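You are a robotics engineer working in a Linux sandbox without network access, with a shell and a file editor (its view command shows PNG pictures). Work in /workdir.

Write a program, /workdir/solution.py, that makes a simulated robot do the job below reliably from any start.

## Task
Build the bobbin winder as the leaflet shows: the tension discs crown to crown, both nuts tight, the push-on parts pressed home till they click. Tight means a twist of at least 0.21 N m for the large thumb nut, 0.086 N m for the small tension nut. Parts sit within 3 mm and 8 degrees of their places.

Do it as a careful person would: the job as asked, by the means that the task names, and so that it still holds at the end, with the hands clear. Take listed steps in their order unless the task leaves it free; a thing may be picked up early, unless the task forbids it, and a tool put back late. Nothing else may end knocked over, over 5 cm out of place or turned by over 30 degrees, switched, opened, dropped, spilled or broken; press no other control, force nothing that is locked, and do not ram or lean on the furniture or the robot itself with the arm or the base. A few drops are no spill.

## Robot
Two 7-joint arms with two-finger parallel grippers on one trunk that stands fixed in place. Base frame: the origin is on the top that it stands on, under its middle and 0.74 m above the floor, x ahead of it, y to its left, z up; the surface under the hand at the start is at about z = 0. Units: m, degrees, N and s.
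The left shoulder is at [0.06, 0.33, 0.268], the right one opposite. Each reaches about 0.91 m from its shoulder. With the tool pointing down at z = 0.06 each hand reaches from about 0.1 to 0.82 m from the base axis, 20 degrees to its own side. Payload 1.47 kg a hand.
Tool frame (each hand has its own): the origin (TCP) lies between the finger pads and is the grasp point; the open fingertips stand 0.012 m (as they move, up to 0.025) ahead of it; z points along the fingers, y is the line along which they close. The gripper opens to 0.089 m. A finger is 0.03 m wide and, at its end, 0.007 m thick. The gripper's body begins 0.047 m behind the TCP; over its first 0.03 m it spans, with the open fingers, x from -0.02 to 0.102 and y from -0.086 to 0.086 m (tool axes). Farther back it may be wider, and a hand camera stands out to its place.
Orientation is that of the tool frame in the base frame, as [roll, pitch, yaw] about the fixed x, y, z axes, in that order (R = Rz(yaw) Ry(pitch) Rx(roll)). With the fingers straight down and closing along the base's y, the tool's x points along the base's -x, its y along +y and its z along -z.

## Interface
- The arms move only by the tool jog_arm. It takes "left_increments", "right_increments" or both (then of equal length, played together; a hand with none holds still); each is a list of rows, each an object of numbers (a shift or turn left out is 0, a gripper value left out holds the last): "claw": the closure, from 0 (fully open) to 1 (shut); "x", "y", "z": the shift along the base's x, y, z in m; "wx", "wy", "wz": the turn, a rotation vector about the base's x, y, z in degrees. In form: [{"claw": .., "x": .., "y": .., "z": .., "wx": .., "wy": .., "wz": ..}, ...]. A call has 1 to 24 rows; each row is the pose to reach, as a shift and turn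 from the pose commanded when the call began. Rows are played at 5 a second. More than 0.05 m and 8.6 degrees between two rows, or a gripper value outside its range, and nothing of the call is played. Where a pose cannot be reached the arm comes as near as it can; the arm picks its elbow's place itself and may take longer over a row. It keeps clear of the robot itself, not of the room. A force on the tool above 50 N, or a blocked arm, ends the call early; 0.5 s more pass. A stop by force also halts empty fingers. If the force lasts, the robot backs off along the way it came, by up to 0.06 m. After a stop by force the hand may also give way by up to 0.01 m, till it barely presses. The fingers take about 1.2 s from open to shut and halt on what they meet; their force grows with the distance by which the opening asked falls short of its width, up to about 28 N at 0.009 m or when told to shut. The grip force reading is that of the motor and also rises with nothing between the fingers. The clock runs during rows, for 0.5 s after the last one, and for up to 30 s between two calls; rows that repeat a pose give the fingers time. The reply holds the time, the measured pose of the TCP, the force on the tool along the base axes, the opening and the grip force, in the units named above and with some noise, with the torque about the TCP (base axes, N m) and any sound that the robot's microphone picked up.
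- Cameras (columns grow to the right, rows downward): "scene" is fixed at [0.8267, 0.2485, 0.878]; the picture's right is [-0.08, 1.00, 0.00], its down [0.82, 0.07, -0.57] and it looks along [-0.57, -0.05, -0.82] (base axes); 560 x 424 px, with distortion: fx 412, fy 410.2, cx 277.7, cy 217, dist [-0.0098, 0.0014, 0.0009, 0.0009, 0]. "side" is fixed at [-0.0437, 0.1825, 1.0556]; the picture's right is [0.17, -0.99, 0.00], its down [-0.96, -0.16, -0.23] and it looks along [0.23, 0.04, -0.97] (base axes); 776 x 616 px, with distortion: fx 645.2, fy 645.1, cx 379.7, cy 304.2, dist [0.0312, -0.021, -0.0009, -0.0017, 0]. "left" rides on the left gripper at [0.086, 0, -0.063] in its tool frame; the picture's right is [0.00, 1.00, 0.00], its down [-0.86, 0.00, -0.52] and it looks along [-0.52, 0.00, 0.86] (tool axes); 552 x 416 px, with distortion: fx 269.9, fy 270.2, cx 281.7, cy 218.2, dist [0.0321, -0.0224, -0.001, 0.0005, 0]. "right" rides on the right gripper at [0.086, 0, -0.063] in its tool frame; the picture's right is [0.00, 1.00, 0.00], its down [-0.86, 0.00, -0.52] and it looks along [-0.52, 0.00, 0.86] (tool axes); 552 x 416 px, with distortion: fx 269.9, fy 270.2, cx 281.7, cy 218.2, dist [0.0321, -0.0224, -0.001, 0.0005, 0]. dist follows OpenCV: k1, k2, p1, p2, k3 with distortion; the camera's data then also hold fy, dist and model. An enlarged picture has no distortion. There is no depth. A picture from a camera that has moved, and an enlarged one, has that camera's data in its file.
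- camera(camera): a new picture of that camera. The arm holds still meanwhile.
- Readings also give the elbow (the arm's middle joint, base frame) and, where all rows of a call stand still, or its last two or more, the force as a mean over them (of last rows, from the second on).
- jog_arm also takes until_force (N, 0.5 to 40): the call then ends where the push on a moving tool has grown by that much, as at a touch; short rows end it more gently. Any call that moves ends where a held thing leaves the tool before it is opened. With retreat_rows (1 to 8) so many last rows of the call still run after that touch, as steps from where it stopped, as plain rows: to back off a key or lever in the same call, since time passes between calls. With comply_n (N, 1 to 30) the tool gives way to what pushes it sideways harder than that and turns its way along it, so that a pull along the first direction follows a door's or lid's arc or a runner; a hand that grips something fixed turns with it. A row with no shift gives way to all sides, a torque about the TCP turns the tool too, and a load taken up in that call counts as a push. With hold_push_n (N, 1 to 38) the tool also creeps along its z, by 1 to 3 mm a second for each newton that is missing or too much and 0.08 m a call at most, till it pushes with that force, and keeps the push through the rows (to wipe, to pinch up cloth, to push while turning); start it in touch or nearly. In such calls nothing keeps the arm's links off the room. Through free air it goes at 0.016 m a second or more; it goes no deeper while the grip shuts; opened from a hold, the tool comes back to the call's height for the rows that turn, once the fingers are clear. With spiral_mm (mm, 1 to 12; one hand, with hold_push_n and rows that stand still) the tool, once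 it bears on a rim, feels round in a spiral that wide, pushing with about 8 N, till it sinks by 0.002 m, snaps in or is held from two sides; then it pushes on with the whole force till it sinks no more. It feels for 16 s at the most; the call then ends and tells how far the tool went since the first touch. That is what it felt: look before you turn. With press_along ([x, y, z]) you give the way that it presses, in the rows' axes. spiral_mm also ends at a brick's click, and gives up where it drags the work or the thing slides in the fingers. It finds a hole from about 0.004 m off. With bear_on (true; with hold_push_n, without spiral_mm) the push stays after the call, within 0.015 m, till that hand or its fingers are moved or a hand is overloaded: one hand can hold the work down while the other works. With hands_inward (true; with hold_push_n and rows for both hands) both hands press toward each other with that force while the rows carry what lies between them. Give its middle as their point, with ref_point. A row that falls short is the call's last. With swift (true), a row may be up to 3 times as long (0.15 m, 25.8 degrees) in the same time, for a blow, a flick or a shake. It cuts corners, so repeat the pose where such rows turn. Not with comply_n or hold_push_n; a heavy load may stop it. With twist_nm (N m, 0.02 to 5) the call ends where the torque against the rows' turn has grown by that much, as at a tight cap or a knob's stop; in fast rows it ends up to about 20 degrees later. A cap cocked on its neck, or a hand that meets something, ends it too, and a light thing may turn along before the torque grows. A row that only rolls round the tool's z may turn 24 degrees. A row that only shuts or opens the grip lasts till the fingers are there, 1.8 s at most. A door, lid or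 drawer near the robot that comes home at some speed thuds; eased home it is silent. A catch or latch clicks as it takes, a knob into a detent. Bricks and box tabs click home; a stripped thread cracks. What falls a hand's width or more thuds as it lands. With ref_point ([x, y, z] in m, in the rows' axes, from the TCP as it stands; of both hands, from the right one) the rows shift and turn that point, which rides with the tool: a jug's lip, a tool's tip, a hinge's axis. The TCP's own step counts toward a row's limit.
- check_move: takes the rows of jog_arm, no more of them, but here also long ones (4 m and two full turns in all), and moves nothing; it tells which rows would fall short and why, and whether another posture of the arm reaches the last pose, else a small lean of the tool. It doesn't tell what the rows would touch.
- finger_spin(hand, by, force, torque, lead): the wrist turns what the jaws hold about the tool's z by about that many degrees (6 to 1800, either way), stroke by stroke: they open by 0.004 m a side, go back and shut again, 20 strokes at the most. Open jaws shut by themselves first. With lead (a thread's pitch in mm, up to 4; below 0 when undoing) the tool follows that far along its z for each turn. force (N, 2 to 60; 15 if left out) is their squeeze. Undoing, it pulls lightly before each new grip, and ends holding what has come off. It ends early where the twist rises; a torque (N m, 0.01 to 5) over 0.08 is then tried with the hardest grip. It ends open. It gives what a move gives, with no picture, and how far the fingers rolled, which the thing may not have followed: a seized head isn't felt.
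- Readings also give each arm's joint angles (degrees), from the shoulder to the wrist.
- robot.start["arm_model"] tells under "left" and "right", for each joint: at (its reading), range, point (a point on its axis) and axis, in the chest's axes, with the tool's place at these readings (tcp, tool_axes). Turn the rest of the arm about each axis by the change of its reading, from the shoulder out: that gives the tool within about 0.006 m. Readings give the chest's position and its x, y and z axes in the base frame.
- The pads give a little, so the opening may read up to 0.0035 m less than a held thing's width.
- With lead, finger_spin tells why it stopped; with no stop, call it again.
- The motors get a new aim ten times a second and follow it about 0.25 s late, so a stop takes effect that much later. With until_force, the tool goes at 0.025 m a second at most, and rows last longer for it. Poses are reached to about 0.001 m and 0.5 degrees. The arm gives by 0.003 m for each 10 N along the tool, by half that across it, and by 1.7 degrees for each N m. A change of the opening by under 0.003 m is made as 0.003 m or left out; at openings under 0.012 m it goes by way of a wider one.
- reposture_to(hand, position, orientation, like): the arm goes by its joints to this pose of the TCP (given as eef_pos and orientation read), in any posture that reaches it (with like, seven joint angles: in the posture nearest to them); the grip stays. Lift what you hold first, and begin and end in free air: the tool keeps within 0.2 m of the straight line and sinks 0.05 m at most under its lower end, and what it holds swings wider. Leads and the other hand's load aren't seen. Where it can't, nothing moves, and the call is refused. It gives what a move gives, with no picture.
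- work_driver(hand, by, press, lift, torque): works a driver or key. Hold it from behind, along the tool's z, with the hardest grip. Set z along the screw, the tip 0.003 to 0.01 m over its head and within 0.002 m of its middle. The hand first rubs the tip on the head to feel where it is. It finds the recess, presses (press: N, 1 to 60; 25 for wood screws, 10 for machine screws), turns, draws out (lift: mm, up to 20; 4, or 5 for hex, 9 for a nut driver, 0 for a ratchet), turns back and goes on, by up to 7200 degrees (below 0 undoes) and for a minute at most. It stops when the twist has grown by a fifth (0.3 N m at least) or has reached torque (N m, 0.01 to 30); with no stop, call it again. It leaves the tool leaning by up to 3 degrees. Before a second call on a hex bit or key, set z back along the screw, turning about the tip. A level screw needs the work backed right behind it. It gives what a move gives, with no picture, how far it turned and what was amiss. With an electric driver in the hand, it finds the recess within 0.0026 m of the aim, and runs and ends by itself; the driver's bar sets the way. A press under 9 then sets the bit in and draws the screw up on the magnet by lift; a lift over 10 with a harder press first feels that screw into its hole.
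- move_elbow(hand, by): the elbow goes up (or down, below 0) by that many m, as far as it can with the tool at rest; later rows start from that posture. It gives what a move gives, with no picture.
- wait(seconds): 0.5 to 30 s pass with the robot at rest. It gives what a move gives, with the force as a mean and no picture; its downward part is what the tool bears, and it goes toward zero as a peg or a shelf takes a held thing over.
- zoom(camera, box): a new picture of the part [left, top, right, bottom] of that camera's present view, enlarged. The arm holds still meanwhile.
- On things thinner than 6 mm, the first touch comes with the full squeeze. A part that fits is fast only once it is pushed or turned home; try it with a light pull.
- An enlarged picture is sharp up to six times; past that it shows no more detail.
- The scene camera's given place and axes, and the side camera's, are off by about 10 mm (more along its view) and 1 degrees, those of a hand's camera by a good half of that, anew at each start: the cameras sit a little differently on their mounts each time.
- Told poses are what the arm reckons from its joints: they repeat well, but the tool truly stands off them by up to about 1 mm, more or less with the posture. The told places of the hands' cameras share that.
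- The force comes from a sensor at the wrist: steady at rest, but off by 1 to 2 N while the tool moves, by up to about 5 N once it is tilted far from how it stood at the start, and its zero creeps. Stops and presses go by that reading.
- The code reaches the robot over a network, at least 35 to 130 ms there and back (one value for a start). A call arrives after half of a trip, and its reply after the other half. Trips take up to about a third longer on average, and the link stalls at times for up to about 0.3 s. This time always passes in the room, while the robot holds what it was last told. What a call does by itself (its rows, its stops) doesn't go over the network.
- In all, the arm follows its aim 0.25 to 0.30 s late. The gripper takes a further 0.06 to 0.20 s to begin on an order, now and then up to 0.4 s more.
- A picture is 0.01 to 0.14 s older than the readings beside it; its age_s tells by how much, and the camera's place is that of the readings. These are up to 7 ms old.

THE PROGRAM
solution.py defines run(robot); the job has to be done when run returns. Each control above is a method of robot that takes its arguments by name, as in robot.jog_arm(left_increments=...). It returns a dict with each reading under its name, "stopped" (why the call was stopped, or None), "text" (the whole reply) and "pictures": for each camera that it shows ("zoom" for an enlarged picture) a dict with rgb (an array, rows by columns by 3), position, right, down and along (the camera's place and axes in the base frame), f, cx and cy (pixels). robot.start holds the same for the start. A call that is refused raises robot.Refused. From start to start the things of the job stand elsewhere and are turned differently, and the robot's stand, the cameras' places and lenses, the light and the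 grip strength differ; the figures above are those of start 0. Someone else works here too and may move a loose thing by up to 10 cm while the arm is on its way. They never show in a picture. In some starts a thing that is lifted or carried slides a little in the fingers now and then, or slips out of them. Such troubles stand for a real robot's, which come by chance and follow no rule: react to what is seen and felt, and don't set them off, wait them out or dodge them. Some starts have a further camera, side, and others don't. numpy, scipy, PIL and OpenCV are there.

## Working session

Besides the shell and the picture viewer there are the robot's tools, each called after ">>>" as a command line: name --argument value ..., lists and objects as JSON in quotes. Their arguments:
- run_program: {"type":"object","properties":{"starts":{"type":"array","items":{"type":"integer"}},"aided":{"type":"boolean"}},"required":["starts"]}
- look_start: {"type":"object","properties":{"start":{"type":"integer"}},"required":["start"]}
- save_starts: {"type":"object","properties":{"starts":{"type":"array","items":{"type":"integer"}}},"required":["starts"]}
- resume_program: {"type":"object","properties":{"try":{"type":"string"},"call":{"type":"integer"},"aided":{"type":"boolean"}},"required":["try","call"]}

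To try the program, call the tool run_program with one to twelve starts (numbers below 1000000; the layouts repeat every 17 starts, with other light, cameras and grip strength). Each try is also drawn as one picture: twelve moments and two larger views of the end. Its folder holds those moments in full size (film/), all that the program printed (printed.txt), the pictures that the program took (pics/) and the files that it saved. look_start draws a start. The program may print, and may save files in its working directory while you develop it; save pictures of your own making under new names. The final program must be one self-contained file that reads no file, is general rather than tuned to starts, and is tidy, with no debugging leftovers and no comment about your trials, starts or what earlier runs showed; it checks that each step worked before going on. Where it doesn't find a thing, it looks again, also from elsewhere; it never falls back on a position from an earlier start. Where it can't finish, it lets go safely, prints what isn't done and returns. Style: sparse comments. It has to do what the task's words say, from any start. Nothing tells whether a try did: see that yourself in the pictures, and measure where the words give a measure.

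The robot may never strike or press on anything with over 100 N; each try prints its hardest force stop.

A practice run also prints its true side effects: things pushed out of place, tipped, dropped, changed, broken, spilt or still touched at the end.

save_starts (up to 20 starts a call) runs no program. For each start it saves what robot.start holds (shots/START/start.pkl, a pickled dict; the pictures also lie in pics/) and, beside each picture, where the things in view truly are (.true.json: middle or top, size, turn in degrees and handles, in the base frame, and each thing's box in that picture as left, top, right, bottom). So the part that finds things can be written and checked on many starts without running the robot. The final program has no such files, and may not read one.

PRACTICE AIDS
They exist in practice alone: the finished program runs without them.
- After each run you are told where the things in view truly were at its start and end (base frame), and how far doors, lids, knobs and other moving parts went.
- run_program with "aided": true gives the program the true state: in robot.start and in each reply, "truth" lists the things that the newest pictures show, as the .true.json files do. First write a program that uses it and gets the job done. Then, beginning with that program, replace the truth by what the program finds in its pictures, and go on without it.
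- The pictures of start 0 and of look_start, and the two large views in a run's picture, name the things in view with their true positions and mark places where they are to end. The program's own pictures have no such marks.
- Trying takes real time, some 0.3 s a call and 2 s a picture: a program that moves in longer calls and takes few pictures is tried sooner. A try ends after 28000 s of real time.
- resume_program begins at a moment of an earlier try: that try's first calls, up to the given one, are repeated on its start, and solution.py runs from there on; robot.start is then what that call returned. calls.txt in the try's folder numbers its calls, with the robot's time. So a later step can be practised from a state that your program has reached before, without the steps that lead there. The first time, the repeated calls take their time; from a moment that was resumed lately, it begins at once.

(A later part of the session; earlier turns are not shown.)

>>> run_program --starts '[8,9,10,11,12,13,14,15,16]' --aided true

```text
start 8: the program ran to its end; ended at 93 s after 63 calls; force stops 0; side effects: none; picture: runs/023_start8/film.png
truly, at the start (base frame, m): axle bush middle [0.162, 0.15, 0.012], turned -30.0 degrees; drive wheel middle [0.662, 0.242, 0.013], turned -125.0 degrees; flat washer middle [0.156, 0.049, 0.018], turned -134.0 degrees; bobbin spindle middle [0.31, 0.501, 0.018], turned -151.0 degrees; steel bobbin middle [0.479, 0.18, 0.006], turned 170.0 degrees; tension disc middle [0.131, 0.018, 0.022], turned -135.0 degrees; tension disc middle [0.092, -0.021, 0.022], turned -135.0 degrees; tension spring middle [0.15, -0.02, 0.019], turned -130.0 degrees; felt pad middle [0.209, 0.018, 0.022], turned -135.0 degrees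; mint thread spool middle [0.374, 0.003, 0.028], turned -133.0 degrees; large thumb nut middle [0.55, 0.335, 0.008], turned 55.0 degrees; crank knob middle [0.481, 0.364, 0.01], turned 17.0 degrees; rubber tyre middle [0.131, -0.06, 0.024], turned -135.0 degrees; small tension nut middle [0.519, 0.218, 0.006], turned -43.0 degrees; guide post middle [0.316, 0.021, 0.007], turned -90.0 degrees; spool pin middle [0.247, -0.021, 0.047], turned -135.0 degrees
truly, at the end (base frame, m): axle bush middle [0.162, 0.15, 0.012], turned -30.0 degrees; drive wheel middle [0.662, 0.242, 0.013], turned -125.0 degrees; flat washer middle [0.156, 0.049, 0.018], turned -134.0 degrees; bobbin spindle middle [0.31, 0.501, 0.018], turned -151.0 degrees; steel bobbin middle [0.479, 0.18, 0.006], turned 170.0 degrees; tension disc middle [0.131, 0.018, 0.022], turned -135.0 degrees; tension disc middle [0.092, -0.021, 0.022], turned -135.0 degrees; tension spring middle [0.15, -0.02, 0.019], turned -130.0 degrees; felt pad middle [0.209, 0.018, 0.022], turned -135.0 degrees; mint thread spool middle [0.374, 0.003, 0.028], turned -133.0 degrees; large thumb nut middle [0.55, 0.335, 0.008], turned 55.0 degrees; crank knob middle [0.481, 0.364, 0.01], turned 17.0 degrees; rubber tyre middle [0.131, -0.06, 0.024], turned -135.0 degrees; small tension nut middle [0.519, 0.218, 0.006], turned -43.0 degrees; guide post middle [0.316, 0.021, 0.007], turned -90.0 degrees; spool pin middle [0.247, -0.021, 0.047], turned -135.0 degrees
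Stopped: neither hand camera could be lined up with the base plate. Not done: bush, spindle, tyre, bobbin, wheel, washer, large nut, knob, lower disc, upper disc, spring, small nut, guide post, spool pin, felt, spool, stopper
t 93.1 cpu 11

start 9: the program ran to its end; ended at 1412 s after 730 calls; force stops 0; side effects: none; picture: runs/023_start9/film.png
truly, at the start (base frame, m): axle bush middle [0.499, 0.138, 0.012], turned 92.0 degrees; drive wheel middle [0.534, 0.547, 0.013], turned -149.0 degrees; flat washer middle [0.17, 0.057, 0.021], turned -135.0 degrees; bobbin spindle middle [0.297, 0.318, 0.018], turned 26.0 degrees; steel bobbin middle [0.486, 0.095, 0.006], turned -131.0 degrees; tension disc middle [0.131, 0.018, 0.022], turned -135.0 degrees; tension disc middle [0.092, -0.021, 0.022], turned -135.0 degrees; tension spring middle [0.175, -0.032, 0.019], turned -121.0 degrees; felt pad middle [0.209, 0.018, 0.022], turned -135.0 degrees; mint thread spool middle [0.104, -0.134, 0.028], turned -97.0 degrees; large thumb nut middle [0.309, 0.455, 0.008], turned 19.0 degrees; crank knob middle [0.195, 0.224, 0.01], turned 122.0 degrees; rubber tyre middle [0.131, -0.06, 0.024], turned -135.0 degrees; small tension nut middle [0.484, 0.289, 0.006], turned -86.0 degrees; guide post middle [0.333, 0.047, 0.007], turned 174.0 degrees; spool pin middle [0.247, -0.021, 0.047], turned -135.0 degrees
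truly, at the end (base frame, m): axle bush middle [0.378, 0.216, 0.03], turned 63.0 degrees; drive wheel middle [0.378, 0.215, 0.031], turned -138.0 degrees; flat washer middle [0.379, 0.216, 0.043], turned -91.0 degrees; bobbin spindle middle [0.329, 0.167, 0.034], turned -9.0 degrees; steel bobbin middle [0.329, 0.167, 0.044], turned -126.0 degrees; tension disc middle [0.269, 0.152, 0.026], turned -110.0 degrees; tension disc middle [0.269, 0.152, 0.03], turned -141.0 degrees; tension spring middle [0.269, 0.152, 0.039], turned 21.0 degrees; felt pad middle [0.209, 0.018, 0.022], turned -135.0 degrees; mint thread spool middle [0.104, -0.134, 0.028], turned -97.0 degrees; large thumb nut middle [0.378, 0.216, 0.052], turned 23.0 degrees; crank knob middle [0.346, 0.187, 0.044], turned -117.0 degrees; rubber tyre middle [0.329, 0.167, 0.022], turned -41.0 degrees; small tension nut middle [0.269, 0.152, 0.052], turned -95.0 degrees; guide post middle [0.333, 0.047, 0.007], turned 174.0 degrees; spool pin middle [0.247, -0.021, 0.047], turned -135.0 degrees
MISHAP 124.8 the bush is not where it was
MISHAP 1013.6 the guide post is out of reach
MISHAP 1046.8 the guide post is out of reach
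MISHAP 1079.9 the guide post is out of reach
MISHAP 1113.1 the guide post is out of reach
MISHAP 1146.2 the guide post is out of reach
MISHAP 1179.4 the guide post is out of reach
MISHAP 1212.5 the guide post is out of reach
MISHAP 1245.7 the guide post is out of reach
MISHAP 1278.9 the guide post is out of reach
MISHAP 1312.0 the guide post is out of reach
MISHAP 1345.2 the guide post is out of reach
MISHAP 1378.4 the guide post is out of reach
Stopped: the guide post is out of reach. Not done: guide post, spool pin, felt, spool, stopper
t 1412.2 cpu 557

start 10: the program ran to its end; ended at 1375 s after 939 calls; force stops 6, the hardest at 92 N; side effects: none; picture: runs/023_start10/film.png
truly, at the start (base frame, m): axle bush middle [0.166, 0.522, 0.012], turned -34.0 degrees; drive wheel middle [0.3, 0.392, 0.013], turned 81.0 degrees; flat washer middle [0.23, 0.01, 0.021], turned -90.0 degrees; bobbin spindle middle [0.358, 0.212, 0.018], turned -67.0 degrees; steel bobbin middle [0.143, 0.248, 0.006], turned -29.0 degrees; tension disc middle [0.23, -0.045, 0.022], turned -90.0 degrees; tension disc middle [0.23, -0.1, 0.022], turned -90.0 degrees; tension spring middle [0.319, -0.037, 0.019], turned -73.0 degrees; felt pad middle [0.285, 0.01, 0.022], turned -90.0 degrees; mint thread spool middle [0.064, 0.145, 0.028], turned 70.0 degrees; large thumb nut middle [0.163, 0.451, 0.008], turned -128.0 degrees; crank knob middle [0.232, 0.512, 0.01], turned 39.0 degrees; rubber tyre middle [0.285, -0.1, 0.024], turned -90.0 degrees; small tension nut middle [0.407, 0.487, 0.006], turned 125.0 degrees; guide post middle [0.523, -0.007, 0.007], turned 158.0 degrees; spool pin middle [0.34, 0.01, 0.047], turned -90.0 degrees
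truly, at the end (base frame, m): drive wheel middle [0.264, 0.27, 0.031], turned -90.0 degrees; flat washer middle [0.265, 0.271, 0.043], turned -58.0 degrees; bobbin spindle middle [0.265, 0.201, 0.034], turned -70.0 degrees; steel bobbin middle [0.265, 0.201, 0.044], turned -45.0 degrees; tension disc middle [0.233, 0.148, 0.026], turned -90.0 degrees; tension disc middle [0.233, 0.148, 0.03], turned -90.0 degrees; tension spring middle [0.233, 0.147, 0.039], turned -29.0 degrees; felt pad middle [0.277, 0.095, 0.022], turned -72.0 degrees; mint thread spool middle [0.278, 0.094, 0.052], turned 40.0 degrees; large thumb nut middle [0.265, 0.27, 0.052], turned -117.0 degrees; crank knob middle [0.264, 0.227, 0.044], turned -60.0 degrees; rubber tyre middle [0.265, 0.201, 0.022], turned -105.0 degrees; small tension nut middle [0.233, 0.148, 0.052], turned 6.0 degrees; guide post middle [0.3, 0.148, 0.025], turned 46.0 degrees; spool pin middle [0.277, 0.094, 0.047], turned -108.0 degrees; spool stopper middle [0.278, 0.094, 0.087], turned -1.0 degrees
MISHAP 863.3 the upper disc is not where it was
MISHAP 1311.7 the fingers missed the stopper
The bobbin winder is built.
t 1375.1 cpu 213

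start 11: the program ran to its end; ended at 1306 s after 918 calls; force stops 0; side effects: none; picture: runs/023_start11/film.png
truly, at the start (base frame, m): axle bush middle [0.308, 0.417, 0.012], turned 93.0 degrees; drive wheel middle [0.386, 0.307, 0.013], turned -142.0 degrees; flat washer middle [0.23, 0.01, 0.021], turned -90.0 degrees; bobbin spindle middle [0.394, 0.116, 0.018], turned 39.0 degrees; steel bobbin middle [0.348, 0.421, 0.006], turned -44.0 degrees; tension disc middle [0.23, -0.045, 0.022], turned -90.0 degrees; tension disc middle [0.23, -0.1, 0.022], turned -90.0 degrees; tension spring middle [0.273, -0.044, 0.019], turned -92.0 degrees; felt pad middle [0.285, 0.01, 0.022], turned -90.0 degrees; mint thread spool middle [0.139, -0.133, 0.028], turned 146.0 degrees; large thumb nut middle [0.175, 0.515, 0.008], turned -167.0 degrees; crank knob middle [0.089, 0.21, 0.01], turned 57.0 degrees; rubber tyre middle [0.319, -0.101, 0.016], turned -91.0 degrees; small tension nut middle [0.205, 0.371, 0.006], turned 54.0 degrees; guide post middle [0.17, 0.169, 0.007], turned 56.0 degrees; spool pin middle [0.34, 0.01, 0.047], turned -90.0 degrees
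truly, at the end (base frame, m): axle bush middle [0.265, 0.27, 0.03], turned 63.0 degrees; drive wheel middle [0.265, 0.27, 0.031], turned -90.0 degrees; flat washer middle [0.265, 0.27, 0.043], turned -75.0 degrees; bobbin spindle middle [0.265, 0.201, 0.034], turned 11.0 degrees; steel bobbin middle [0.265, 0.201, 0.044], turned -46.0 degrees; tension disc middle [0.233, 0.148, 0.026], turned -50.0 degrees; tension disc middle [0.233, 0.148, 0.03], turned -33.0 degrees; tension spring middle [0.234, 0.148, 0.039], turned -129.0 degrees; felt pad middle [0.276, 0.095, 0.022], turned -79.0 degrees; mint thread spool middle [0.275, 0.095, 0.052], turned 158.0 degrees; large thumb nut middle [0.265, 0.27, 0.052], turned 167.0 degrees; crank knob middle [0.265, 0.227, 0.044], turned -88.0 degrees; rubber tyre middle [0.265, 0.201, 0.022], turned -46.0 degrees; small tension nut middle [0.233, 0.148, 0.052], turned -41.0 degrees; guide post middle [0.3, 0.148, 0.025], turned -31.0 degrees; spool pin middle [0.276, 0.095, 0.047], turned -77.0 degrees
MISHAP 140.6 the fingers missed the bush
The bobbin winder is built.
t 1305.5 cpu 117

start 12: the program ran to its end; ended at 377 s after 349 calls; force stops 0; side effects: none; picture: runs/023_start12/film.png
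truly, at the start (base frame, m): axle bush middle [0.301, 0.418, 0.012], turned -139.0 degrees; drive wheel middle [0.422, 0.084, 0.013], turned -68.0 degrees; flat washer middle [0.17, 0.057, 0.021], turned -135.0 degrees; bobbin spindle middle [0.187, 0.191, 0.018], turned -11.0 degrees; steel bobbin middle [0.31, 0.249, 0.006], turned -14.0 degrees; tension disc middle [0.131, 0.018, 0.022], turned -135.0 degrees; tension disc middle [0.092, -0.021, 0.022], turned -135.0 degrees; tension spring middle [0.156, -0.023, 0.019], turned -145.0 degrees; felt pad middle [0.209, 0.018, 0.022], turned -135.0 degrees; mint thread spool middle [0.278, -0.078, 0.028], turned 154.0 degrees; large thumb nut middle [0.517, 0.303, 0.008], turned -140.0 degrees; crank knob middle [0.264, 0.273, 0.01], turned -94.0 degrees; rubber tyre middle [0.131, -0.06, 0.024], turned -135.0 degrees; small tension nut middle [0.576, 0.213, 0.006], turned 1.0 degrees; guide post middle [0.37, -0.026, 0.007], turned 120.0 degrees; spool pin middle [0.247, -0.021, 0.047], turned -135.0 degrees
truly, at the end (base frame, m): axle bush middle [0.379, 0.215, 0.03], turned 145.0 degrees; drive wheel middle [0.42, 0.119, 0.02], turned -77.0 degrees; flat washer middle [0.17, 0.057, 0.021], turned -135.0 degrees; bobbin spindle middle [0.329, 0.167, 0.034], turned -20.0 degrees; steel bobbin middle [0.329, 0.167, 0.044], turned -43.0 degrees; tension disc middle [0.131, 0.018, 0.022], turned -135.0 degrees; tension disc middle [0.092, -0.021, 0.022], turned -135.0 degrees; tension spring middle [0.156, -0.023, 0.019], turned -145.0 degrees; felt pad middle [0.209, 0.018, 0.022], turned -135.0 degrees; mint thread spool middle [0.278, -0.078, 0.028], turned 154.0 degrees; large thumb nut middle [0.517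, 0.303, 0.008], turned -140.0 degrees; crank knob middle [0.264, 0.273, 0.01], turned -94.0 degrees; rubber tyre middle [0.329, 0.167, 0.022], turned -89.0 degrees; small tension nut middle [0.576, 0.213, 0.006], turned 1.0 degrees; guide post middle [0.37, -0.026, 0.007], turned 120.0 degrees; spool pin middle [0.247, -0.021, 0.047], turned -135.0 degrees
MISHAP 292.8 the wheel slipped out of the fingers
MISHAP 312.6 the wheel is out of reach
MISHAP 318.8 the wheel is out of reach
MISHAP 324.7 the wheel is out of reach
MISHAP 330.5 the wheel is out of reach
MISHAP 336.4 the wheel is out of reach
MISHAP 342.3 the wheel is out of reach
MISHAP 348.2 the wheel is out of reach
MISHAP 354.2 the wheel is out of reach
MISHAP 360.1 the wheel is out of reach
MISHAP 365.8 the wheel is out of reach
MISHAP 371.4 the wheel is out of reach
Stopped: the wheel is out of reach. Not done: wheel, washer, large nut, knob, lower disc, upper disc, spring, small nut, guide post, spool pin, felt, spool, stopper
t 376.9 cpu 82

start 13: the program ran to its end; ended at 1467 s after 1015 calls; force stops 0; side effects: none; picture: runs/023_start13/film.png
truly, at the start (base frame, m): axle bush middle [0.358, 0.186, 0.012], turned -108.0 degrees; drive wheel middle [0.304, 0.4, 0.013], turned 160.0 degrees; flat washer middle [0.18, 0.01, 0.021], turned -90.0 degrees; bobbin spindle middle [0.339, 0.242, 0.018], turned 180.0 degrees; steel bobbin middle [0.303, 0.541, 0.006], turned 52.0 degrees; tension disc middle [0.18, -0.045, 0.022], turned -90.0 degrees; tension disc middle [0.18, -0.1, 0.022], turned -90.0 degrees; tension spring middle [0.275, -0.063, 0.019], turned -84.0 degrees; felt pad middle [0.235, 0.01, 0.022], turned -90.0 degrees; mint thread spool middle [0.324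, 0.072, 0.028], turned -125.0 degrees; large thumb nut middle [0.108, 0.103, 0.008], turned -20.0 degrees; rubber tyre middle [0.235, -0.1, 0.024], turned -90.0 degrees; small tension nut middle [0.111, 0.186, 0.006], turned 59.0 degrees; guide post middle [0.38, 0.121, 0.007], turned -14.0 degrees; spool pin middle [0.29, 0.01, 0.047], turned -90.0 degrees; spool stopper middle [0.29, -0.1, 0.027], turned -90.0 degrees
truly, at the end (base frame, m): axle bush middle [0.215, 0.27, 0.03], turned -109.0 degrees; drive wheel middle [0.215, 0.27, 0.032], turned -92.0 degrees; flat washer middle [0.214, 0.27, 0.043], turned -98.0 degrees; bobbin spindle middle [0.215, 0.201, 0.034], turned 164.0 degrees; steel bobbin middle [0.215, 0.2, 0.044], turned -66.0 degrees; tension disc middle [0.183, 0.148, 0.026], turned -47.0 degrees; tension disc middle [0.183, 0.148, 0.03], turned -64.0 degrees; tension spring middle [0.183, 0.148, 0.039], turned -55.0 degrees; felt pad middle [0.227, 0.095, 0.022], turned -154.0 degrees; mint thread spool middle [0.226, 0.094, 0.052], turned -92.0 degrees; large thumb nut middle [0.215, 0.27, 0.052], turned -54.0 degrees; crank knob middle [0.213, 0.227, 0.044], turned -95.0 degrees; rubber tyre middle [0.215, 0.201, 0.022], turned -103.0 degrees; small tension nut middle [0.183, 0.148, 0.052], turned -77.0 degrees; guide post middle [0.25, 0.148, 0.025], turned -174.0 degrees; spool pin middle [0.226, 0.095, 0.047], turned -76.0 degrees
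MISHAP 1269.3 the felt is not in its place
MISHAP 1388.1 the stopper would not go on
MISHAP 1404.1 the stopper would not go on
MISHAP 1419.8 the stopper would not go on
MISHAP 1435.1 the stopper would not go on
The bobbin winder is built.
t 1466.7 cpu 191

start 14: the program ran to its end; ended at 1215 s after 844 calls; force stops 0; side effects: none; picture: runs/023_start14/film.png
truly, at the start (base frame, m): axle bush middle [0.542, 0.489, 0.012], turned 58.0 degrees; drive wheel middle [0.722, 0.265, 0.013], turned -159.0 degrees; flat washer middle [0.17, 0.057, 0.021], turned -135.0 degrees; bobbin spindle middle [0.582, 0.349, 0.018], turned -119.0 degrees; steel bobbin middle [0.439, 0.305, 0.006], turned 84.0 degrees; tension disc middle [0.131, 0.018, 0.022], turned -135.0 degrees; tension disc middle [0.092, -0.021, 0.022], turned -135.0 degrees; tension spring middle [0.162, -0.008, 0.019], turned -130.0 degrees; felt pad middle [0.209, 0.018, 0.022], turned -135.0 degrees; mint thread spool middle [0.143, -0.194, 0.028], turned 89.0 degrees; large thumb nut middle [0.241, 0.218, 0.008], turned 16.0 degrees; crank knob middle [0.536, 0.278, 0.01], turned -76.0 degrees; rubber tyre middle [0.131, -0.06, 0.024], turned -135.0 degrees; small tension nut middle [0.329, 0.451, 0.006], turned 25.0 degrees; guide post middle [0.323, 0.025, 0.007], turned -134.0 degrees; spool pin middle [0.247, -0.021, 0.047], turned -135.0 degrees
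truly, at the end (base frame, m): axle bush middle [0.378, 0.216, 0.03], turned 29.0 degrees; drive wheel middle [0.378, 0.216, 0.031], turned -131.0 degrees; flat washer middle [0.379, 0.216, 0.043], turned -68.0 degrees; bobbin spindle middle [0.329, 0.167, 0.034], turned 165.0 degrees; steel bobbin middle [0.329, 0.167, 0.044], turned 72.0 degrees; tension disc middle [0.269, 0.152, 0.026], turned -107.0 degrees; tension disc middle [0.27, 0.152, 0.03], turned -136.0 degrees; tension spring middle [0.269, 0.153, 0.039], turned -71.0 degrees; felt pad middle [0.263, 0.084, 0.022], turned -122.0 degrees; mint thread spool middle [0.263, 0.085, 0.052], turned 87.0 degrees; large thumb nut middle [0.378, 0.216, 0.052], turned -3.0 degrees; crank knob middle [0.35, 0.185, 0.045], turned -143.0 degrees; rubber tyre middle [0.329, 0.167, 0.022], turned -46.0 degrees; small tension nut middle [0.269, 0.152, 0.052], turned 128.0 degrees; guide post middle [0.317, 0.105, 0.025], turned -163.0 degrees; spool pin middle [0.263, 0.084, 0.047], turned -121.0 degrees
The bobbin winder is built.
t 1215.0 cpu 101

start 15: the program ran to its end; ended at 1230 s after 823 calls; force stops 0; side effects: none; picture: runs/023_start15/film.png
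truly, at the start (base frame, m): axle bush middle [0.477, 0.108, 0.012], turned -117.0 degrees; drive wheel middle [0.552, 0.252, 0.013], turned -154.0 degrees; flat washer middle [0.169, 0.056, 0.021], turned -138.0 degrees; bobbin spindle middle [0.178, 0.173, 0.018], turned -25.0 degrees; steel bobbin middle [0.327, 0.32, 0.006], turned 128.0 degrees; tension disc middle [0.131, 0.018, 0.022], turned -135.0 degrees; tension disc middle [0.092, -0.021, 0.022], turned -135.0 degrees; tension spring middle [0.149, -0.024, 0.019], turned -142.0 degrees; felt pad middle [0.209, 0.018, 0.022], turned -135.0 degrees; mint thread spool middle [0.284, -0.133, 0.028], turned -49.0 degrees; large thumb nut middle [0.374, 0.339, 0.008], turned -50.0 degrees; crank knob middle [0.221, 0.307, 0.01], turned -102.0 degrees; rubber tyre middle [0.131, -0.06, 0.024], turned -135.0 degrees; small tension nut middle [0.597, 0.415, 0.006], turned -4.0 degrees; guide post middle [0.45, 0.132, 0.007], turned -125.0 degrees; spool pin middle [0.247, -0.021, 0.047], turned -135.0 degrees
truly, at the end (base frame, m): axle bush middle [0.378, 0.216, 0.03], turned -87.0 degrees; drive wheel middle [0.378, 0.216, 0.032], turned -134.0 degrees; flat washer middle [0.378, 0.215, 0.043], turned -124.0 degrees; bobbin spindle middle [0.329, 0.166, 0.034], turned -40.0 degrees; steel bobbin middle [0.329, 0.166, 0.044], turned 67.0 degrees; tension disc middle [0.269, 0.152, 0.026], turned -107.0 degrees; tension disc middle [0.269, 0.152, 0.03], turned -136.0 degrees; tension spring middle [0.27, 0.152, 0.039], turned -85.0 degrees; felt pad middle [0.263, 0.084, 0.022], turned -118.0 degrees; mint thread spool middle [0.263, 0.083, 0.052], turned -61.0 degrees; large thumb nut middle [0.378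, 0.216, 0.052], turned -68.0 degrees; crank knob middle [0.348, 0.185, 0.044], turned -134.0 degrees; rubber tyre middle [0.329, 0.166, 0.022], turned -42.0 degrees; small tension nut middle [0.269, 0.152, 0.052], turned 8.0 degrees; guide post middle [0.317, 0.105, 0.025], turned 12.0 degrees; spool pin middle [0.263, 0.083, 0.047], turned -132.0 degrees
MISHAP 318.1 the fingers missed the wheel
The bobbin winder is built.
t 1229.8 cpu 102

start 16: the program ran to its end; ended at 1284 s after 926 calls; force stops 0; side effects: none; picture: runs/023_start16/film.png
truly, at the start (base frame, m): axle bush middle [0.485, 0.296, 0.012], turned 95.0 degrees; drive wheel middle [0.555, 0.202, 0.013], turned -128.0 degrees; flat washer middle [0.17, 0.057, 0.021], turned -135.0 degrees; bobbin spindle middle [0.46, 0.344, 0.018], turned 123.0 degrees; steel bobbin middle [0.545, 0.338, 0.006], turned -126.0 degrees; tension disc middle [0.131, 0.018, 0.022], turned -135.0 degrees; tension disc middle [0.092, -0.021, 0.022], turned -135.0 degrees; tension spring middle [0.163, -0.033, 0.019], turned -129.0 degrees; felt pad middle [0.209, 0.018, 0.022], turned -135.0 degrees; mint thread spool middle [0.454, 0.065, 0.028], turned -2.0 degrees; large thumb nut middle [0.681, 0.33, 0.008], turned 74.0 degrees; crank knob middle [0.258, 0.284, 0.01], turned 97.0 degrees; rubber tyre middle [0.131, -0.06, 0.024], turned -135.0 degrees; small tension nut middle [0.311, 0.307, 0.006], turned 153.0 degrees; guide post middle [0.373, 0.098, 0.007], turned 17.0 degrees; spool pin middle [0.247, -0.021, 0.047], turned -135.0 degrees
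truly, at the end (base frame, m): axle bush middle [0.378, 0.216, 0.03], turned 69.0 degrees; drive wheel middle [0.378, 0.216, 0.031], turned -132.0 degrees; flat washer middle [0.378, 0.216, 0.043], turned -119.0 degrees; bobbin spindle middle [0.329, 0.167, 0.034], turned 79.0 degrees; steel bobbin middle [0.329, 0.167, 0.044], turned -157.0 degrees; tension disc middle [0.27, 0.152, 0.026], turned -76.0 degrees; tension disc middle [0.27, 0.152, 0.03], turned -135.0 degrees; tension spring middle [0.269, 0.152, 0.039], turned -86.0 degrees; felt pad middle [0.263, 0.083, 0.022], turned -118.0 degrees; mint thread spool middle [0.262, 0.084, 0.052], turned -43.0 degrees; large thumb nut middle [0.378, 0.216, 0.052], turned -9.0 degrees; crank knob middle [0.35, 0.185, 0.046], turned -28.0 degrees; rubber tyre middle [0.329, 0.167, 0.022], turned -44.0 degrees; small tension nut middle [0.269, 0.152, 0.052], turned -85.0 degrees; guide post middle [0.317, 0.105, 0.025], turned -90.0 degrees; spool pin middle [0.263, 0.084, 0.047], turned -120.0 degrees
MISHAP 303.2 the fingers missed the wheel
MISHAP 1132.0 no hand gets over the felt
MISHAP 1134.4 no hand gets over the felt
MISHAP 1136.8 no hand gets over the felt
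MISHAP 1189.8 the fingers missed the stopper
MISHAP 1208.7 the fingers missed the stopper
MISHAP 1227.3 the fingers missed the stopper
The bobbin winder is built.
t 1284.1 cpu 117
```

```bash
cd /workdir; cut -c1-260 runs/023_start8/log.txt | head -90
```

```text
  [1.0] jog_arm left_increments:2r:z=60.40 claw=0.00 -> [355.3 398.8 399.6] w88.7 F [-0.2 -0.2 -0.3]   | 
  [2.3] jog_arm right_increments:3r:z=89.00 claw=0.00 -> [462.5   4.8 399.6] w88.7 F [ 0.  -0.5 -0.2]   | 
  [7.7] reposture_to hand:left like:[20, -40, 0, 140, 0, 79, 110] -> [324.3 234.6 292.5] w88.7 F [0.1 0.2 0.2] dq 0.0  | 
  [8.8] wait seconds:0.5 -> [324.6 234.7 292.7] w88.7 F [0.3 0.1 0. ]   | 
  view 0 left at [324. 159.  12.] 330
  [12.3] reposture_to hand:right like:[15, -47, 18, 80, 10, 87, -129] -> [164.8 -96.5 752.6] w88.7 F [ 0.2  0.4 -1.6] dq 2.0  | 
  [14.3] reposture_to hand:right like:[-37, -73, 28, 139, 29, 109, -138] -> [ 233.  -230.8  329.6] w88.7 F [0.5 0.  0.2] dq 3.0  | 
  [16.0] reposture_to hand:left like:[35, -21, 0, 119, 0, 82, 155] -> [364.6 117.4 344. ] w88.7 F [ 0.1 -0.1 -0.1] dq 0.0  | 
  [17.1] wait seconds:0.5 -> [364.6 117.5 344.2] w88.7 F [ 0.1 -0.1  0. ]   | 
  view 1 left at [418.  26.   0.] 600
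  [19.2] reposture_to hand:left like:[30, -33, 0, 143, 0, 70, 135] -> [325.  174.7 251.8] w88.7 F [ 0.   0.1 -0.1] dq 2.0  | 
  [20.4] wait seconds:0.5 -> [325.1 174.4 252.1] w88.7 F [ 0.1 -0.3  0. ]   | 
  view 2 left at [325. 174.  22.] 240
  [23.8] reposture_to hand:left like:[23, -29, 0, 147, 0, 62, 23] -> [352.9 203.1 212.1] w88.7 F [ 0.2 -0.1  0.1] dq 1.0  | 
  [24.9] wait seconds:0.5 -> [352.9 203.  212.3] w88.7 F [ 0.2 -0.2  0. ]   | 
  view 3 left at [353. 203.  22.] 200
  [28.1] reposture_to hand:left like:[38, -31, 0, 153, 0, 58, -67] -> [296.8 146.4 182.2] w88.7 F [ 0.2 -0.2  0. ] dq 0.0  | 
  [29.2] wait seconds:0.5 -> [296.8 146.3 182.1] w88.7 F [ 0.2 -0.2 -0.1]   | 
  view 4 left at [297. 146.  22.] 170
  [32.2] reposture_to hand:left like:[19, -20, 0, 153, 0, 47, -146] -> [371.1 221.  137.1] w88.7 F [ 0.2 -0.1  0. ] dq 1.0  | 
  [33.4] wait seconds:0.5 -> [371.1 220.8 137.3] w88.7 F [ 0.3 -0.2  0. ]   | 
  view 5 left at [371. 221.  22.] 125
  [37.0] reposture_to hand:left like:[43, -27, 0, 158, 0, 48, -17] -> [279.3 128.6 137.3] w88.7 F [ 0.2 -0.2  0. ] dq 1.0  | 
  [38.1] wait seconds:0.5 -> [279.2 128.5 137.1] w88.7 F [ 0.2 -0.2  0. ]   | 
  view 6 left at [279. 128.  22.] 125
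  [41.1] reposture_to hand:left like:[30, -25, 0, 157, 0, 48, 75] -> [325.3 174.3 136.8] w88.7 F [ 0.2 -0.2 -0.2] dq 1.0  | 
  [42.2] wait seconds:0.5 -> [325.2 174.3 136.8] w88.7 F [ 0.2 -0.2  0. ]   | 
  view 7 left at [325. 174.  22.] 125
  [44.8] jog_arm left_increments:2r:claw=0.89 -> [325.2 174.3 136.7] w10.1 F [ 0.1 -0.2 -0.1]   | 
  [46.0] reposture_to hand:left like:[34, -15, 0, 150, 0, 44, 79] -> [347.8 134.2 127.5] w10.1 F [ 0.  -0.2 -0.1] dq 4.0  | 
  [47.4] jog_arm left_increments:3r:z=-85.00 -> [347.5 135.1  42.1] w10.1 F [ 0.1 -0.2  0.2]   | 
  [49.5] jog_arm left_increments:9r:z=-9.00 until_force:3 -> [348.2 135.   37.3] w10.1 F [ 0.1 -0.3  0.4]  stopped in row 7 (left hand): the force on the tool changed by as much as was asked; the c | 
  [50.8] jog_arm left_increments:3r:z=89.86 claw=0.00 -> [347.4 135.5 126.9] w86.0 F [ 0.2 -0.2 -0.1]   | 
  [54.2] reposture_to hand:left like:[22, -73, -28, 139, -29, 109, 138] -> [201.2 471.8 329.9] w88.7 F [ 0.3 -0.3  0. ] dq 6.0  | 
  [57.2] reposture_to hand:right like:[62, 19, 0, 89, 0, 72, -73] -> [324.8 174.5 251.8] w88.7 F [0.1 0.3 0.3] dq 2.0  | 
  [58.3] wait seconds:0.5 -> [324.9 174.  251.9] w88.7 F [0.1 0.3 0.3]   | 
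  view 8 right at [325. 174.  22.] 240
  [61.6] reposture_to hand:right like:[61, 28, 0, 82, 0, 70, 31] -> [353.  203.2 212.3] w88.7 F [0.  0.2 0.2] dq 1.0  | 
  [62.8] wait seconds:0.5 -> [353.1 203.  212.4] w88.7 F [0.2 0.2 0.2]   | 
  view 9 right at [353. 203.  22.] 200
  [66.2] reposture_to hand:right like:[64, 14, 0, 107, 0, 59, 139] -> [296.7 145.9 181.3] w88.7 F [0.2 0.1 0. ] dq 2.0  | 
  [67.4] wait seconds:0.5 -> [296.9 146.1 181.6] w88.7 F [0.1 0.4 0.2]   | 
  view 10 right at [297. 146.  22.] 170
  [74.4] reposture_to hand:right like:[61, 36, 0, 81, 0, 63, -149] -> [370.7 220.8 137. ] w88.7 F [0.1 0.4 0.7] dq 3.0  | 
  [75.5] wait seconds:0.5 -> [370.8 220.6 137. ] w88.7 F [0.3 0.3 0.3]   | 
  view 11 right at [371. 221.  22.] 125
  [79.1] reposture_to hand:right like:[64, 13, 0, 116, 0, 51, -26] -> [279.  128.7 137.1] w88.7 F [0.3 0.4 0.4] dq 2.0  | 
  [80.2] wait seconds:0.5 -> [279.3 128.6 136.7] w88.7 F [0.2 0.2 0.2]   | 
  view 12 right at [279. 128.  22.] 125
  [83.4] reposture_to hand:right like:[62, 24, 0, 100, 0, 55, 77] -> [325.6 174.2 136.6] w88.7 F [0.4 0.4 0.2] dq 1.0  | 
  [84.5] wait seconds:0.5 -> [325.4 174.2 136.8] w88.7 F [-0.1  0.5  0.5]   | 
  view 13 right at [325. 174.  22.] 125
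  [86.9] jog_arm right_increments:2r:claw=0.89 -> [325.4 174.2 136.7] w9.5 F [-0.1  0.7  0.4]   | 
  [88.0] reposture_to hand:right like:[57, 22, 0, 105, 0, 53, 72] -> [362.7 137.3 127.4] w9.5 F [0.2 0.5 0.2] dq 0.0  | 
  [89.4] jog_arm right_increments:3r:z=-85.00 -> [363.4 137.   42.3] w9.2 F [0.1 0.8 0.6]   | 
  [91.7] jog_arm right_increments:9r:z=-9.00 until_force:3 -> [363.4 137.3  37.2] w9.2 F [0.1 0.2 1.2]  stopped in row 8 (right hand): the force on the tool changed by as much as was asked; the  | 
  [93.1] jog_arm right_increments:3r:z=89.94 claw=0.00 -> [363.3 136.8 127.9] w88.7 F [0.2 0.5 0.7]   | 
PRINT TRACE Traceback (most recent call last):
  File "solution.py", line 2000, in run
    job.survey()
    ~~~~~~~~~~^^
  File "solution.py", line 1400, in survey
    raise Impasse('neither hand camera could be lined up with the base plate')
<run_path>.Impasse: neither hand camera could be lined up with the base plate

PRINT Stopped: neither hand camera could be lined up with the base plate. Not done: bush, spindle, tyre, bobbin, wheel, washer, large nut, knob, lower disc, upper disc, spring, small nut, guide post, spool pin, felt, spool, stopper
PRINT t 93.1 cpu 11
```

```bash
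cd /workdir; grep -n -iE "force on|above 50|blocked|overload|backed" runs/023_start10/log.txt | cut -c1-400
```

```text
9:  [14.3] reposture_to hand:left like:[-11, 18, 0, 94, 10, 52, 149] -> [667.5 407.  276.5] w89.6 F [-4.3 -0.4  2.1] dq 4.0 stopped (left hand): the force on the tool passed its limit at 92 N (the readings are from | stops so far: 1, the hardest at 92 N
10:  [15.7] reposture_to hand:left like:[22, 23, -40, 93, 28, 56, 138] -> [669.7 413.2 276.9] w89.9 F [-5.8  2.1  3.5] dq 18.0 stopped (left hand): the force on the tool passed its limit at 64 N (the readings are from | stops so far: 2, the hardest at 92 N
11:  [17.0] reposture_to hand:left like:[-46, 31, 40, 83, -9, 59, 141] -> [669.  415.5 276.3] w89.6 F [-5.5 -0.9  3.3] dq 53.0 stopped (left hand): the force on the tool passed its limit at 61 N (the readings are from | stops so far: 3, the hardest at 92 N
12:  [18.5] reposture_to hand:left like:[29, 19, -40, 98, 19, 50, 162] -> [678.  399.9 279.2] w89.3 F [-2.2 -0.1  4.5] dq 5.0 stopped (left hand): the force on the tool passed its limit at 58 N (the readings are from | stops so far: 4, the hardest at 92 N
13:  [19.6] reposture_to hand:left like:[-19, 38, 0, 62, 17, 73, 111] -> [677.  402.7 280.5] w89.9 F [-4.2  1.   3.5] dq 42.0 stopped (left hand): the force on the tool passed its limit at 63 N (the readings are from | stops so far: 5, the hardest at 92 N
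14:  [21.9] reposture_to hand:left like:[-34, 20, 40, 97, -23, 52, -151] -> [663.5 419.2 275.4] w89.9 F [-2.7 -2.8  3.6] dq 276.0 stopped (left hand): the force on the tool passed its limit at 84 N (the readings are from | stops so far: 6, the hardest at 92 N
43:  [68.8] jog_arm left_increments:9r:z=-9.00 until_force:3 -> [303.1 194.8  37.4] w9.9 F [ 0.  -0.2  0. ]  stopped in row 7 (left hand): the force on the tool changed by as much as was asked; the c | stops so far: 6, the hardest at 92 N
67:  [106.0] jog_arm right_increments:9r:z=-9.00 until_force:3 -> [303.3 194.9  36.8] w9.9 F [ 0.  -0.1  0.5]  stopped in row 9 (right hand): the force on the tool changed by as much as was asked; the  | stops so far: 6, the hardest at 92 N
375:  [292.8] jog_arm right_increments:6r:z=-5.38 until_force:3 -> [146.4 246.9  27.1] w31.2 F [ 0.3 -0.2  0. ]  stopped in row 6 (right hand): the force on the tool changed by as much as was asked; the  | stops so far: 6, the hardest at 92 N
588:  [448.3] jog_arm left_increments:11r:z=-15.50 until_force:3 -> [405.  117.6  30.6] w27.2 F [-0.3 -0.2  0.6]  stopped in row 11 (left hand): the force on the tool changed by as much as was asked; the  | stops so far: 6, the hardest at 92 N
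701:  [730.9] jog_arm left_increments:11r:z=-15.50 until_force:3 -> [405.1 127.4  28.5] w20.8 F [ 0.1 -0.1  0.7]  stopped in row 11 (left hand): the force on the tool changed by as much as was asked; the  | stops so far: 6, the hardest at 92 N
726:  [757.1] jog_arm left_increments:6r:z=-5.28 until_force:3 -> [411.1 134.6  28.3] w31.7 F [ 0.  -0.1  0.9]  stopped in row 6 (left hand): the force on the tool changed by as much as was asked; the c | stops so far: 6, the hardest at 92 N
942:  [895.9] jog_arm left_increments:6r:x=0.30 y=-0.39 z=-23.32 wx=-0.02 wy=-0.02 wz=0.00 until_force:4 -> [233.5 148.3  66.5] w24.8 F [ 0.1 -0.1  0.1]  stopped in row 5 (left hand): the force on the tool changed by as much as was asked; the c | stops so far: 6, the hardest at 92 N
948:  [899.2] jog_arm left_increments:2r:x=-0.22 y=-0.08 z=-6.22 wx=-0.01 wy=-0.01 wz=0.00 until_force:4 -> [233.6 147.8  58.5] w24.8 F [0.9 0.2 0. ]  stopped in row 2 (left hand): the force on the tool changed by as much as was asked; the c | stops so far: 6, the hardest at 92 N
1084:  [1152.7] jog_arm left_increments:6r:z=-5.05 until_force:3 -> [501.4   2.   28.8] w24.8 F [-0.5 -0.2  0.5]  stopped in row 6 (left hand): the force on the tool changed by as much as was asked; the c | stops so far: 6, the hardest at 92 N
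```

```bash
cd /workdir; head -30 runs/023_start10/log.txt | cut -c1-200; ls runs/023_start10/pics | head; ls shots/10 shots/10/pics
```

```text
  [1.2] jog_arm left_increments:3r:z=119.10 claw=0.00 -> [394.3 505.  400. ] w88.8 F [-0.2 -0.2 -0.3]   | 
  [2.4] jog_arm right_increments:3r:z=87.10 claw=0.00 -> [388.5  49.8 399.4] w88.8 F [-0.1 -0.2 -0.1]   | 
  [7.4] reposture_to hand:left like:[15, -52, 0, 147, 0, 85, 90] -> [276.7 272.5 292.9] w88.8 F [-0.1 -0.1  0. ] dq 1.0  | 
  [8.5] wait seconds:0.5 -> [276.7 272.5 292.9] w88.8 F [-0.1 -0.1  0.1]   | 
  view 0 left at [257. 199.  12.] 330
  [10.2] reposture_to hand:left like:[18, -50, 0, 146, 0, 84, 93] -> [281.8 258.5 292.8] w88.8 F [-0.1  0.1  0.1] dq 2.0  | 
  [11.3] wait seconds:0.5 -> [281.7 258.7 292.8] w88.8 F [0.  0.  0.1]   | 
  view 1 left at [262. 185.  12.] 330
  [14.3] reposture_to hand:left like:[-11, 18, 0, 94, 10, 52, 149] -> [667.5 407.  276.5] w89.6 F [-4.3 -0.4  2.1] dq 4.0 stopped (left hand): the force on the tool passed its limit at 92 N (the readi
  [15.7] reposture_to hand:left like:[22, 23, -40, 93, 28, 56, 138] -> [669.7 413.2 276.9] w89.9 F [-5.8  2.1  3.5] dq 18.0 stopped (left hand): the force on the tool passed its limit at 64 N (the rea
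  [17.0] reposture_to hand:left like:[-46, 31, 40, 83, -9, 59, 141] -> [669.  415.5 276.3] w89.6 F [-5.5 -0.9  3.3] dq 53.0 stopped (left hand): the force on the tool passed its limit at 61 N (the rea
  [18.5] reposture_to hand:left like:[29, 19, -40, 98, 19, 50, 162] -> [678.  399.9 279.2] w89.3 F [-2.2 -0.1  4.5] dq 5.0 stopped (left hand): the force on the tool passed its limit at 58 N (the read
  [19.6] reposture_to hand:left like:[-19, 38, 0, 62, 17, 73, 111] -> [677.  402.7 280.5] w89.9 F [-4.2  1.   3.5] dq 42.0 stopped (left hand): the force on the tool passed its limit at 63 N (the read
  [21.9] reposture_to hand:left like:[-34, 20, 40, 97, -23, 52, -151] -> [663.5 419.2 275.4] w89.9 F [-2.7 -2.8  3.6] dq 276.0 stopped (left hand): the force on the tool passed its limit at 84 N (the 
  [26.7] reposture_to hand:left like:[16, -48, 0, 145, 0, 83, 76] -> [295.  264.8 292.7] w88.8 F [ 0.  -0.3  0. ] dq 2.0  | stops so far: 6, the hardest at 92 N
  [27.9] wait seconds:0.5 -> [295.3 264.7 292.8] w88.8 F [-0.1 -0.2 -0.2]   | stops so far: 6, the hardest at 92 N
  view 2 left at [257. 199.  12.] 330
  [31.6] reposture_to hand:right like:[-15, -56, 0, 142, 0, 94, -90] -> [ 252.6 -382.2  329.7] w88.8 F [0.  0.1 0.2] dq 1.0  | stops so far: 6, the hardest at 92 N
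  [36.4] reposture_to hand:left like:[35, -27, 0, 123, 0, 83, -130] -> [339.1 135.2 344.1] w88.8 F [-0.2  0.   0. ] dq 1.0  | stops so far: 6, the hardest at 92 N
  [37.5] wait seconds:0.5 -> [338.9 135.3 344.1] w88.8 F [-0.5 -0.1  0.1]   | stops so far: 6, the hardest at 92 N
  view 3 left at [440. 164.   0.] 600
  [39.6] reposture_to hand:left like:[31, -48, 0, 151, 0, 76, -149] -> [269.8 202.3 251.6] w88.8 F [-0.1 -0.1  0.3] dq 2.0  | stops so far: 6, the hardest at 92 N
  [40.7] wait seconds:0.5 -> [270.  202.1 251.8] w88.8 F [-0.1 -0.2  0. ]   | stops so far: 6, the hardest at 92 N
  view 4 left at [270. 202.  22.] 240
  [43.8] reposture_to hand:left like:[23, -52, 0, 160, 0, 72, -52] -> [269.6 242.1 212. ] w88.8 F [-0.2 -0.2  0. ] dq 0.0  | stops so far: 6, the hardest at 92 N
  [45.0] wait seconds:0.5 -> [269.6 242.  212.1] w88.8 F [-0.2  0.   0.2]   | stops so far: 6, the hardest at 92 N
  view 5 left at [269. 242.  22.] 200
  [48.6] reposture_to hand:left like:[39, -39, 0, 158, 0, 61, 69] -> [270.8 161.9 182.1] w88.8 F [-0.2 -0.2 -0.2] dq 2.0  | stops so far: 6, the hardest at 92 N
  [49.7] wait seconds:0.5 -> [270.8 162.1 182.1] w88.8 F [-0.1 -0.1  0.1]   | stops so far: 6, the hardest at 92 N
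  view 6 left at [270. 162.  22.] 170
000_left.json
000_left.png
000_right.json
000_right.png
000_scene.json
000_scene.png
000_side.json
000_side.png
003_scene.json
003_scene.png
shots/10:
pics
start.pkl

shots/10/pics:
000_left.json
000_left.png
000_left.true.json
000_right.json
000_right.png
000_right.true.json
000_scene.json
000_scene.png
000_scene.true.json
000_side.json
000_side.png
000_side.true.json
```

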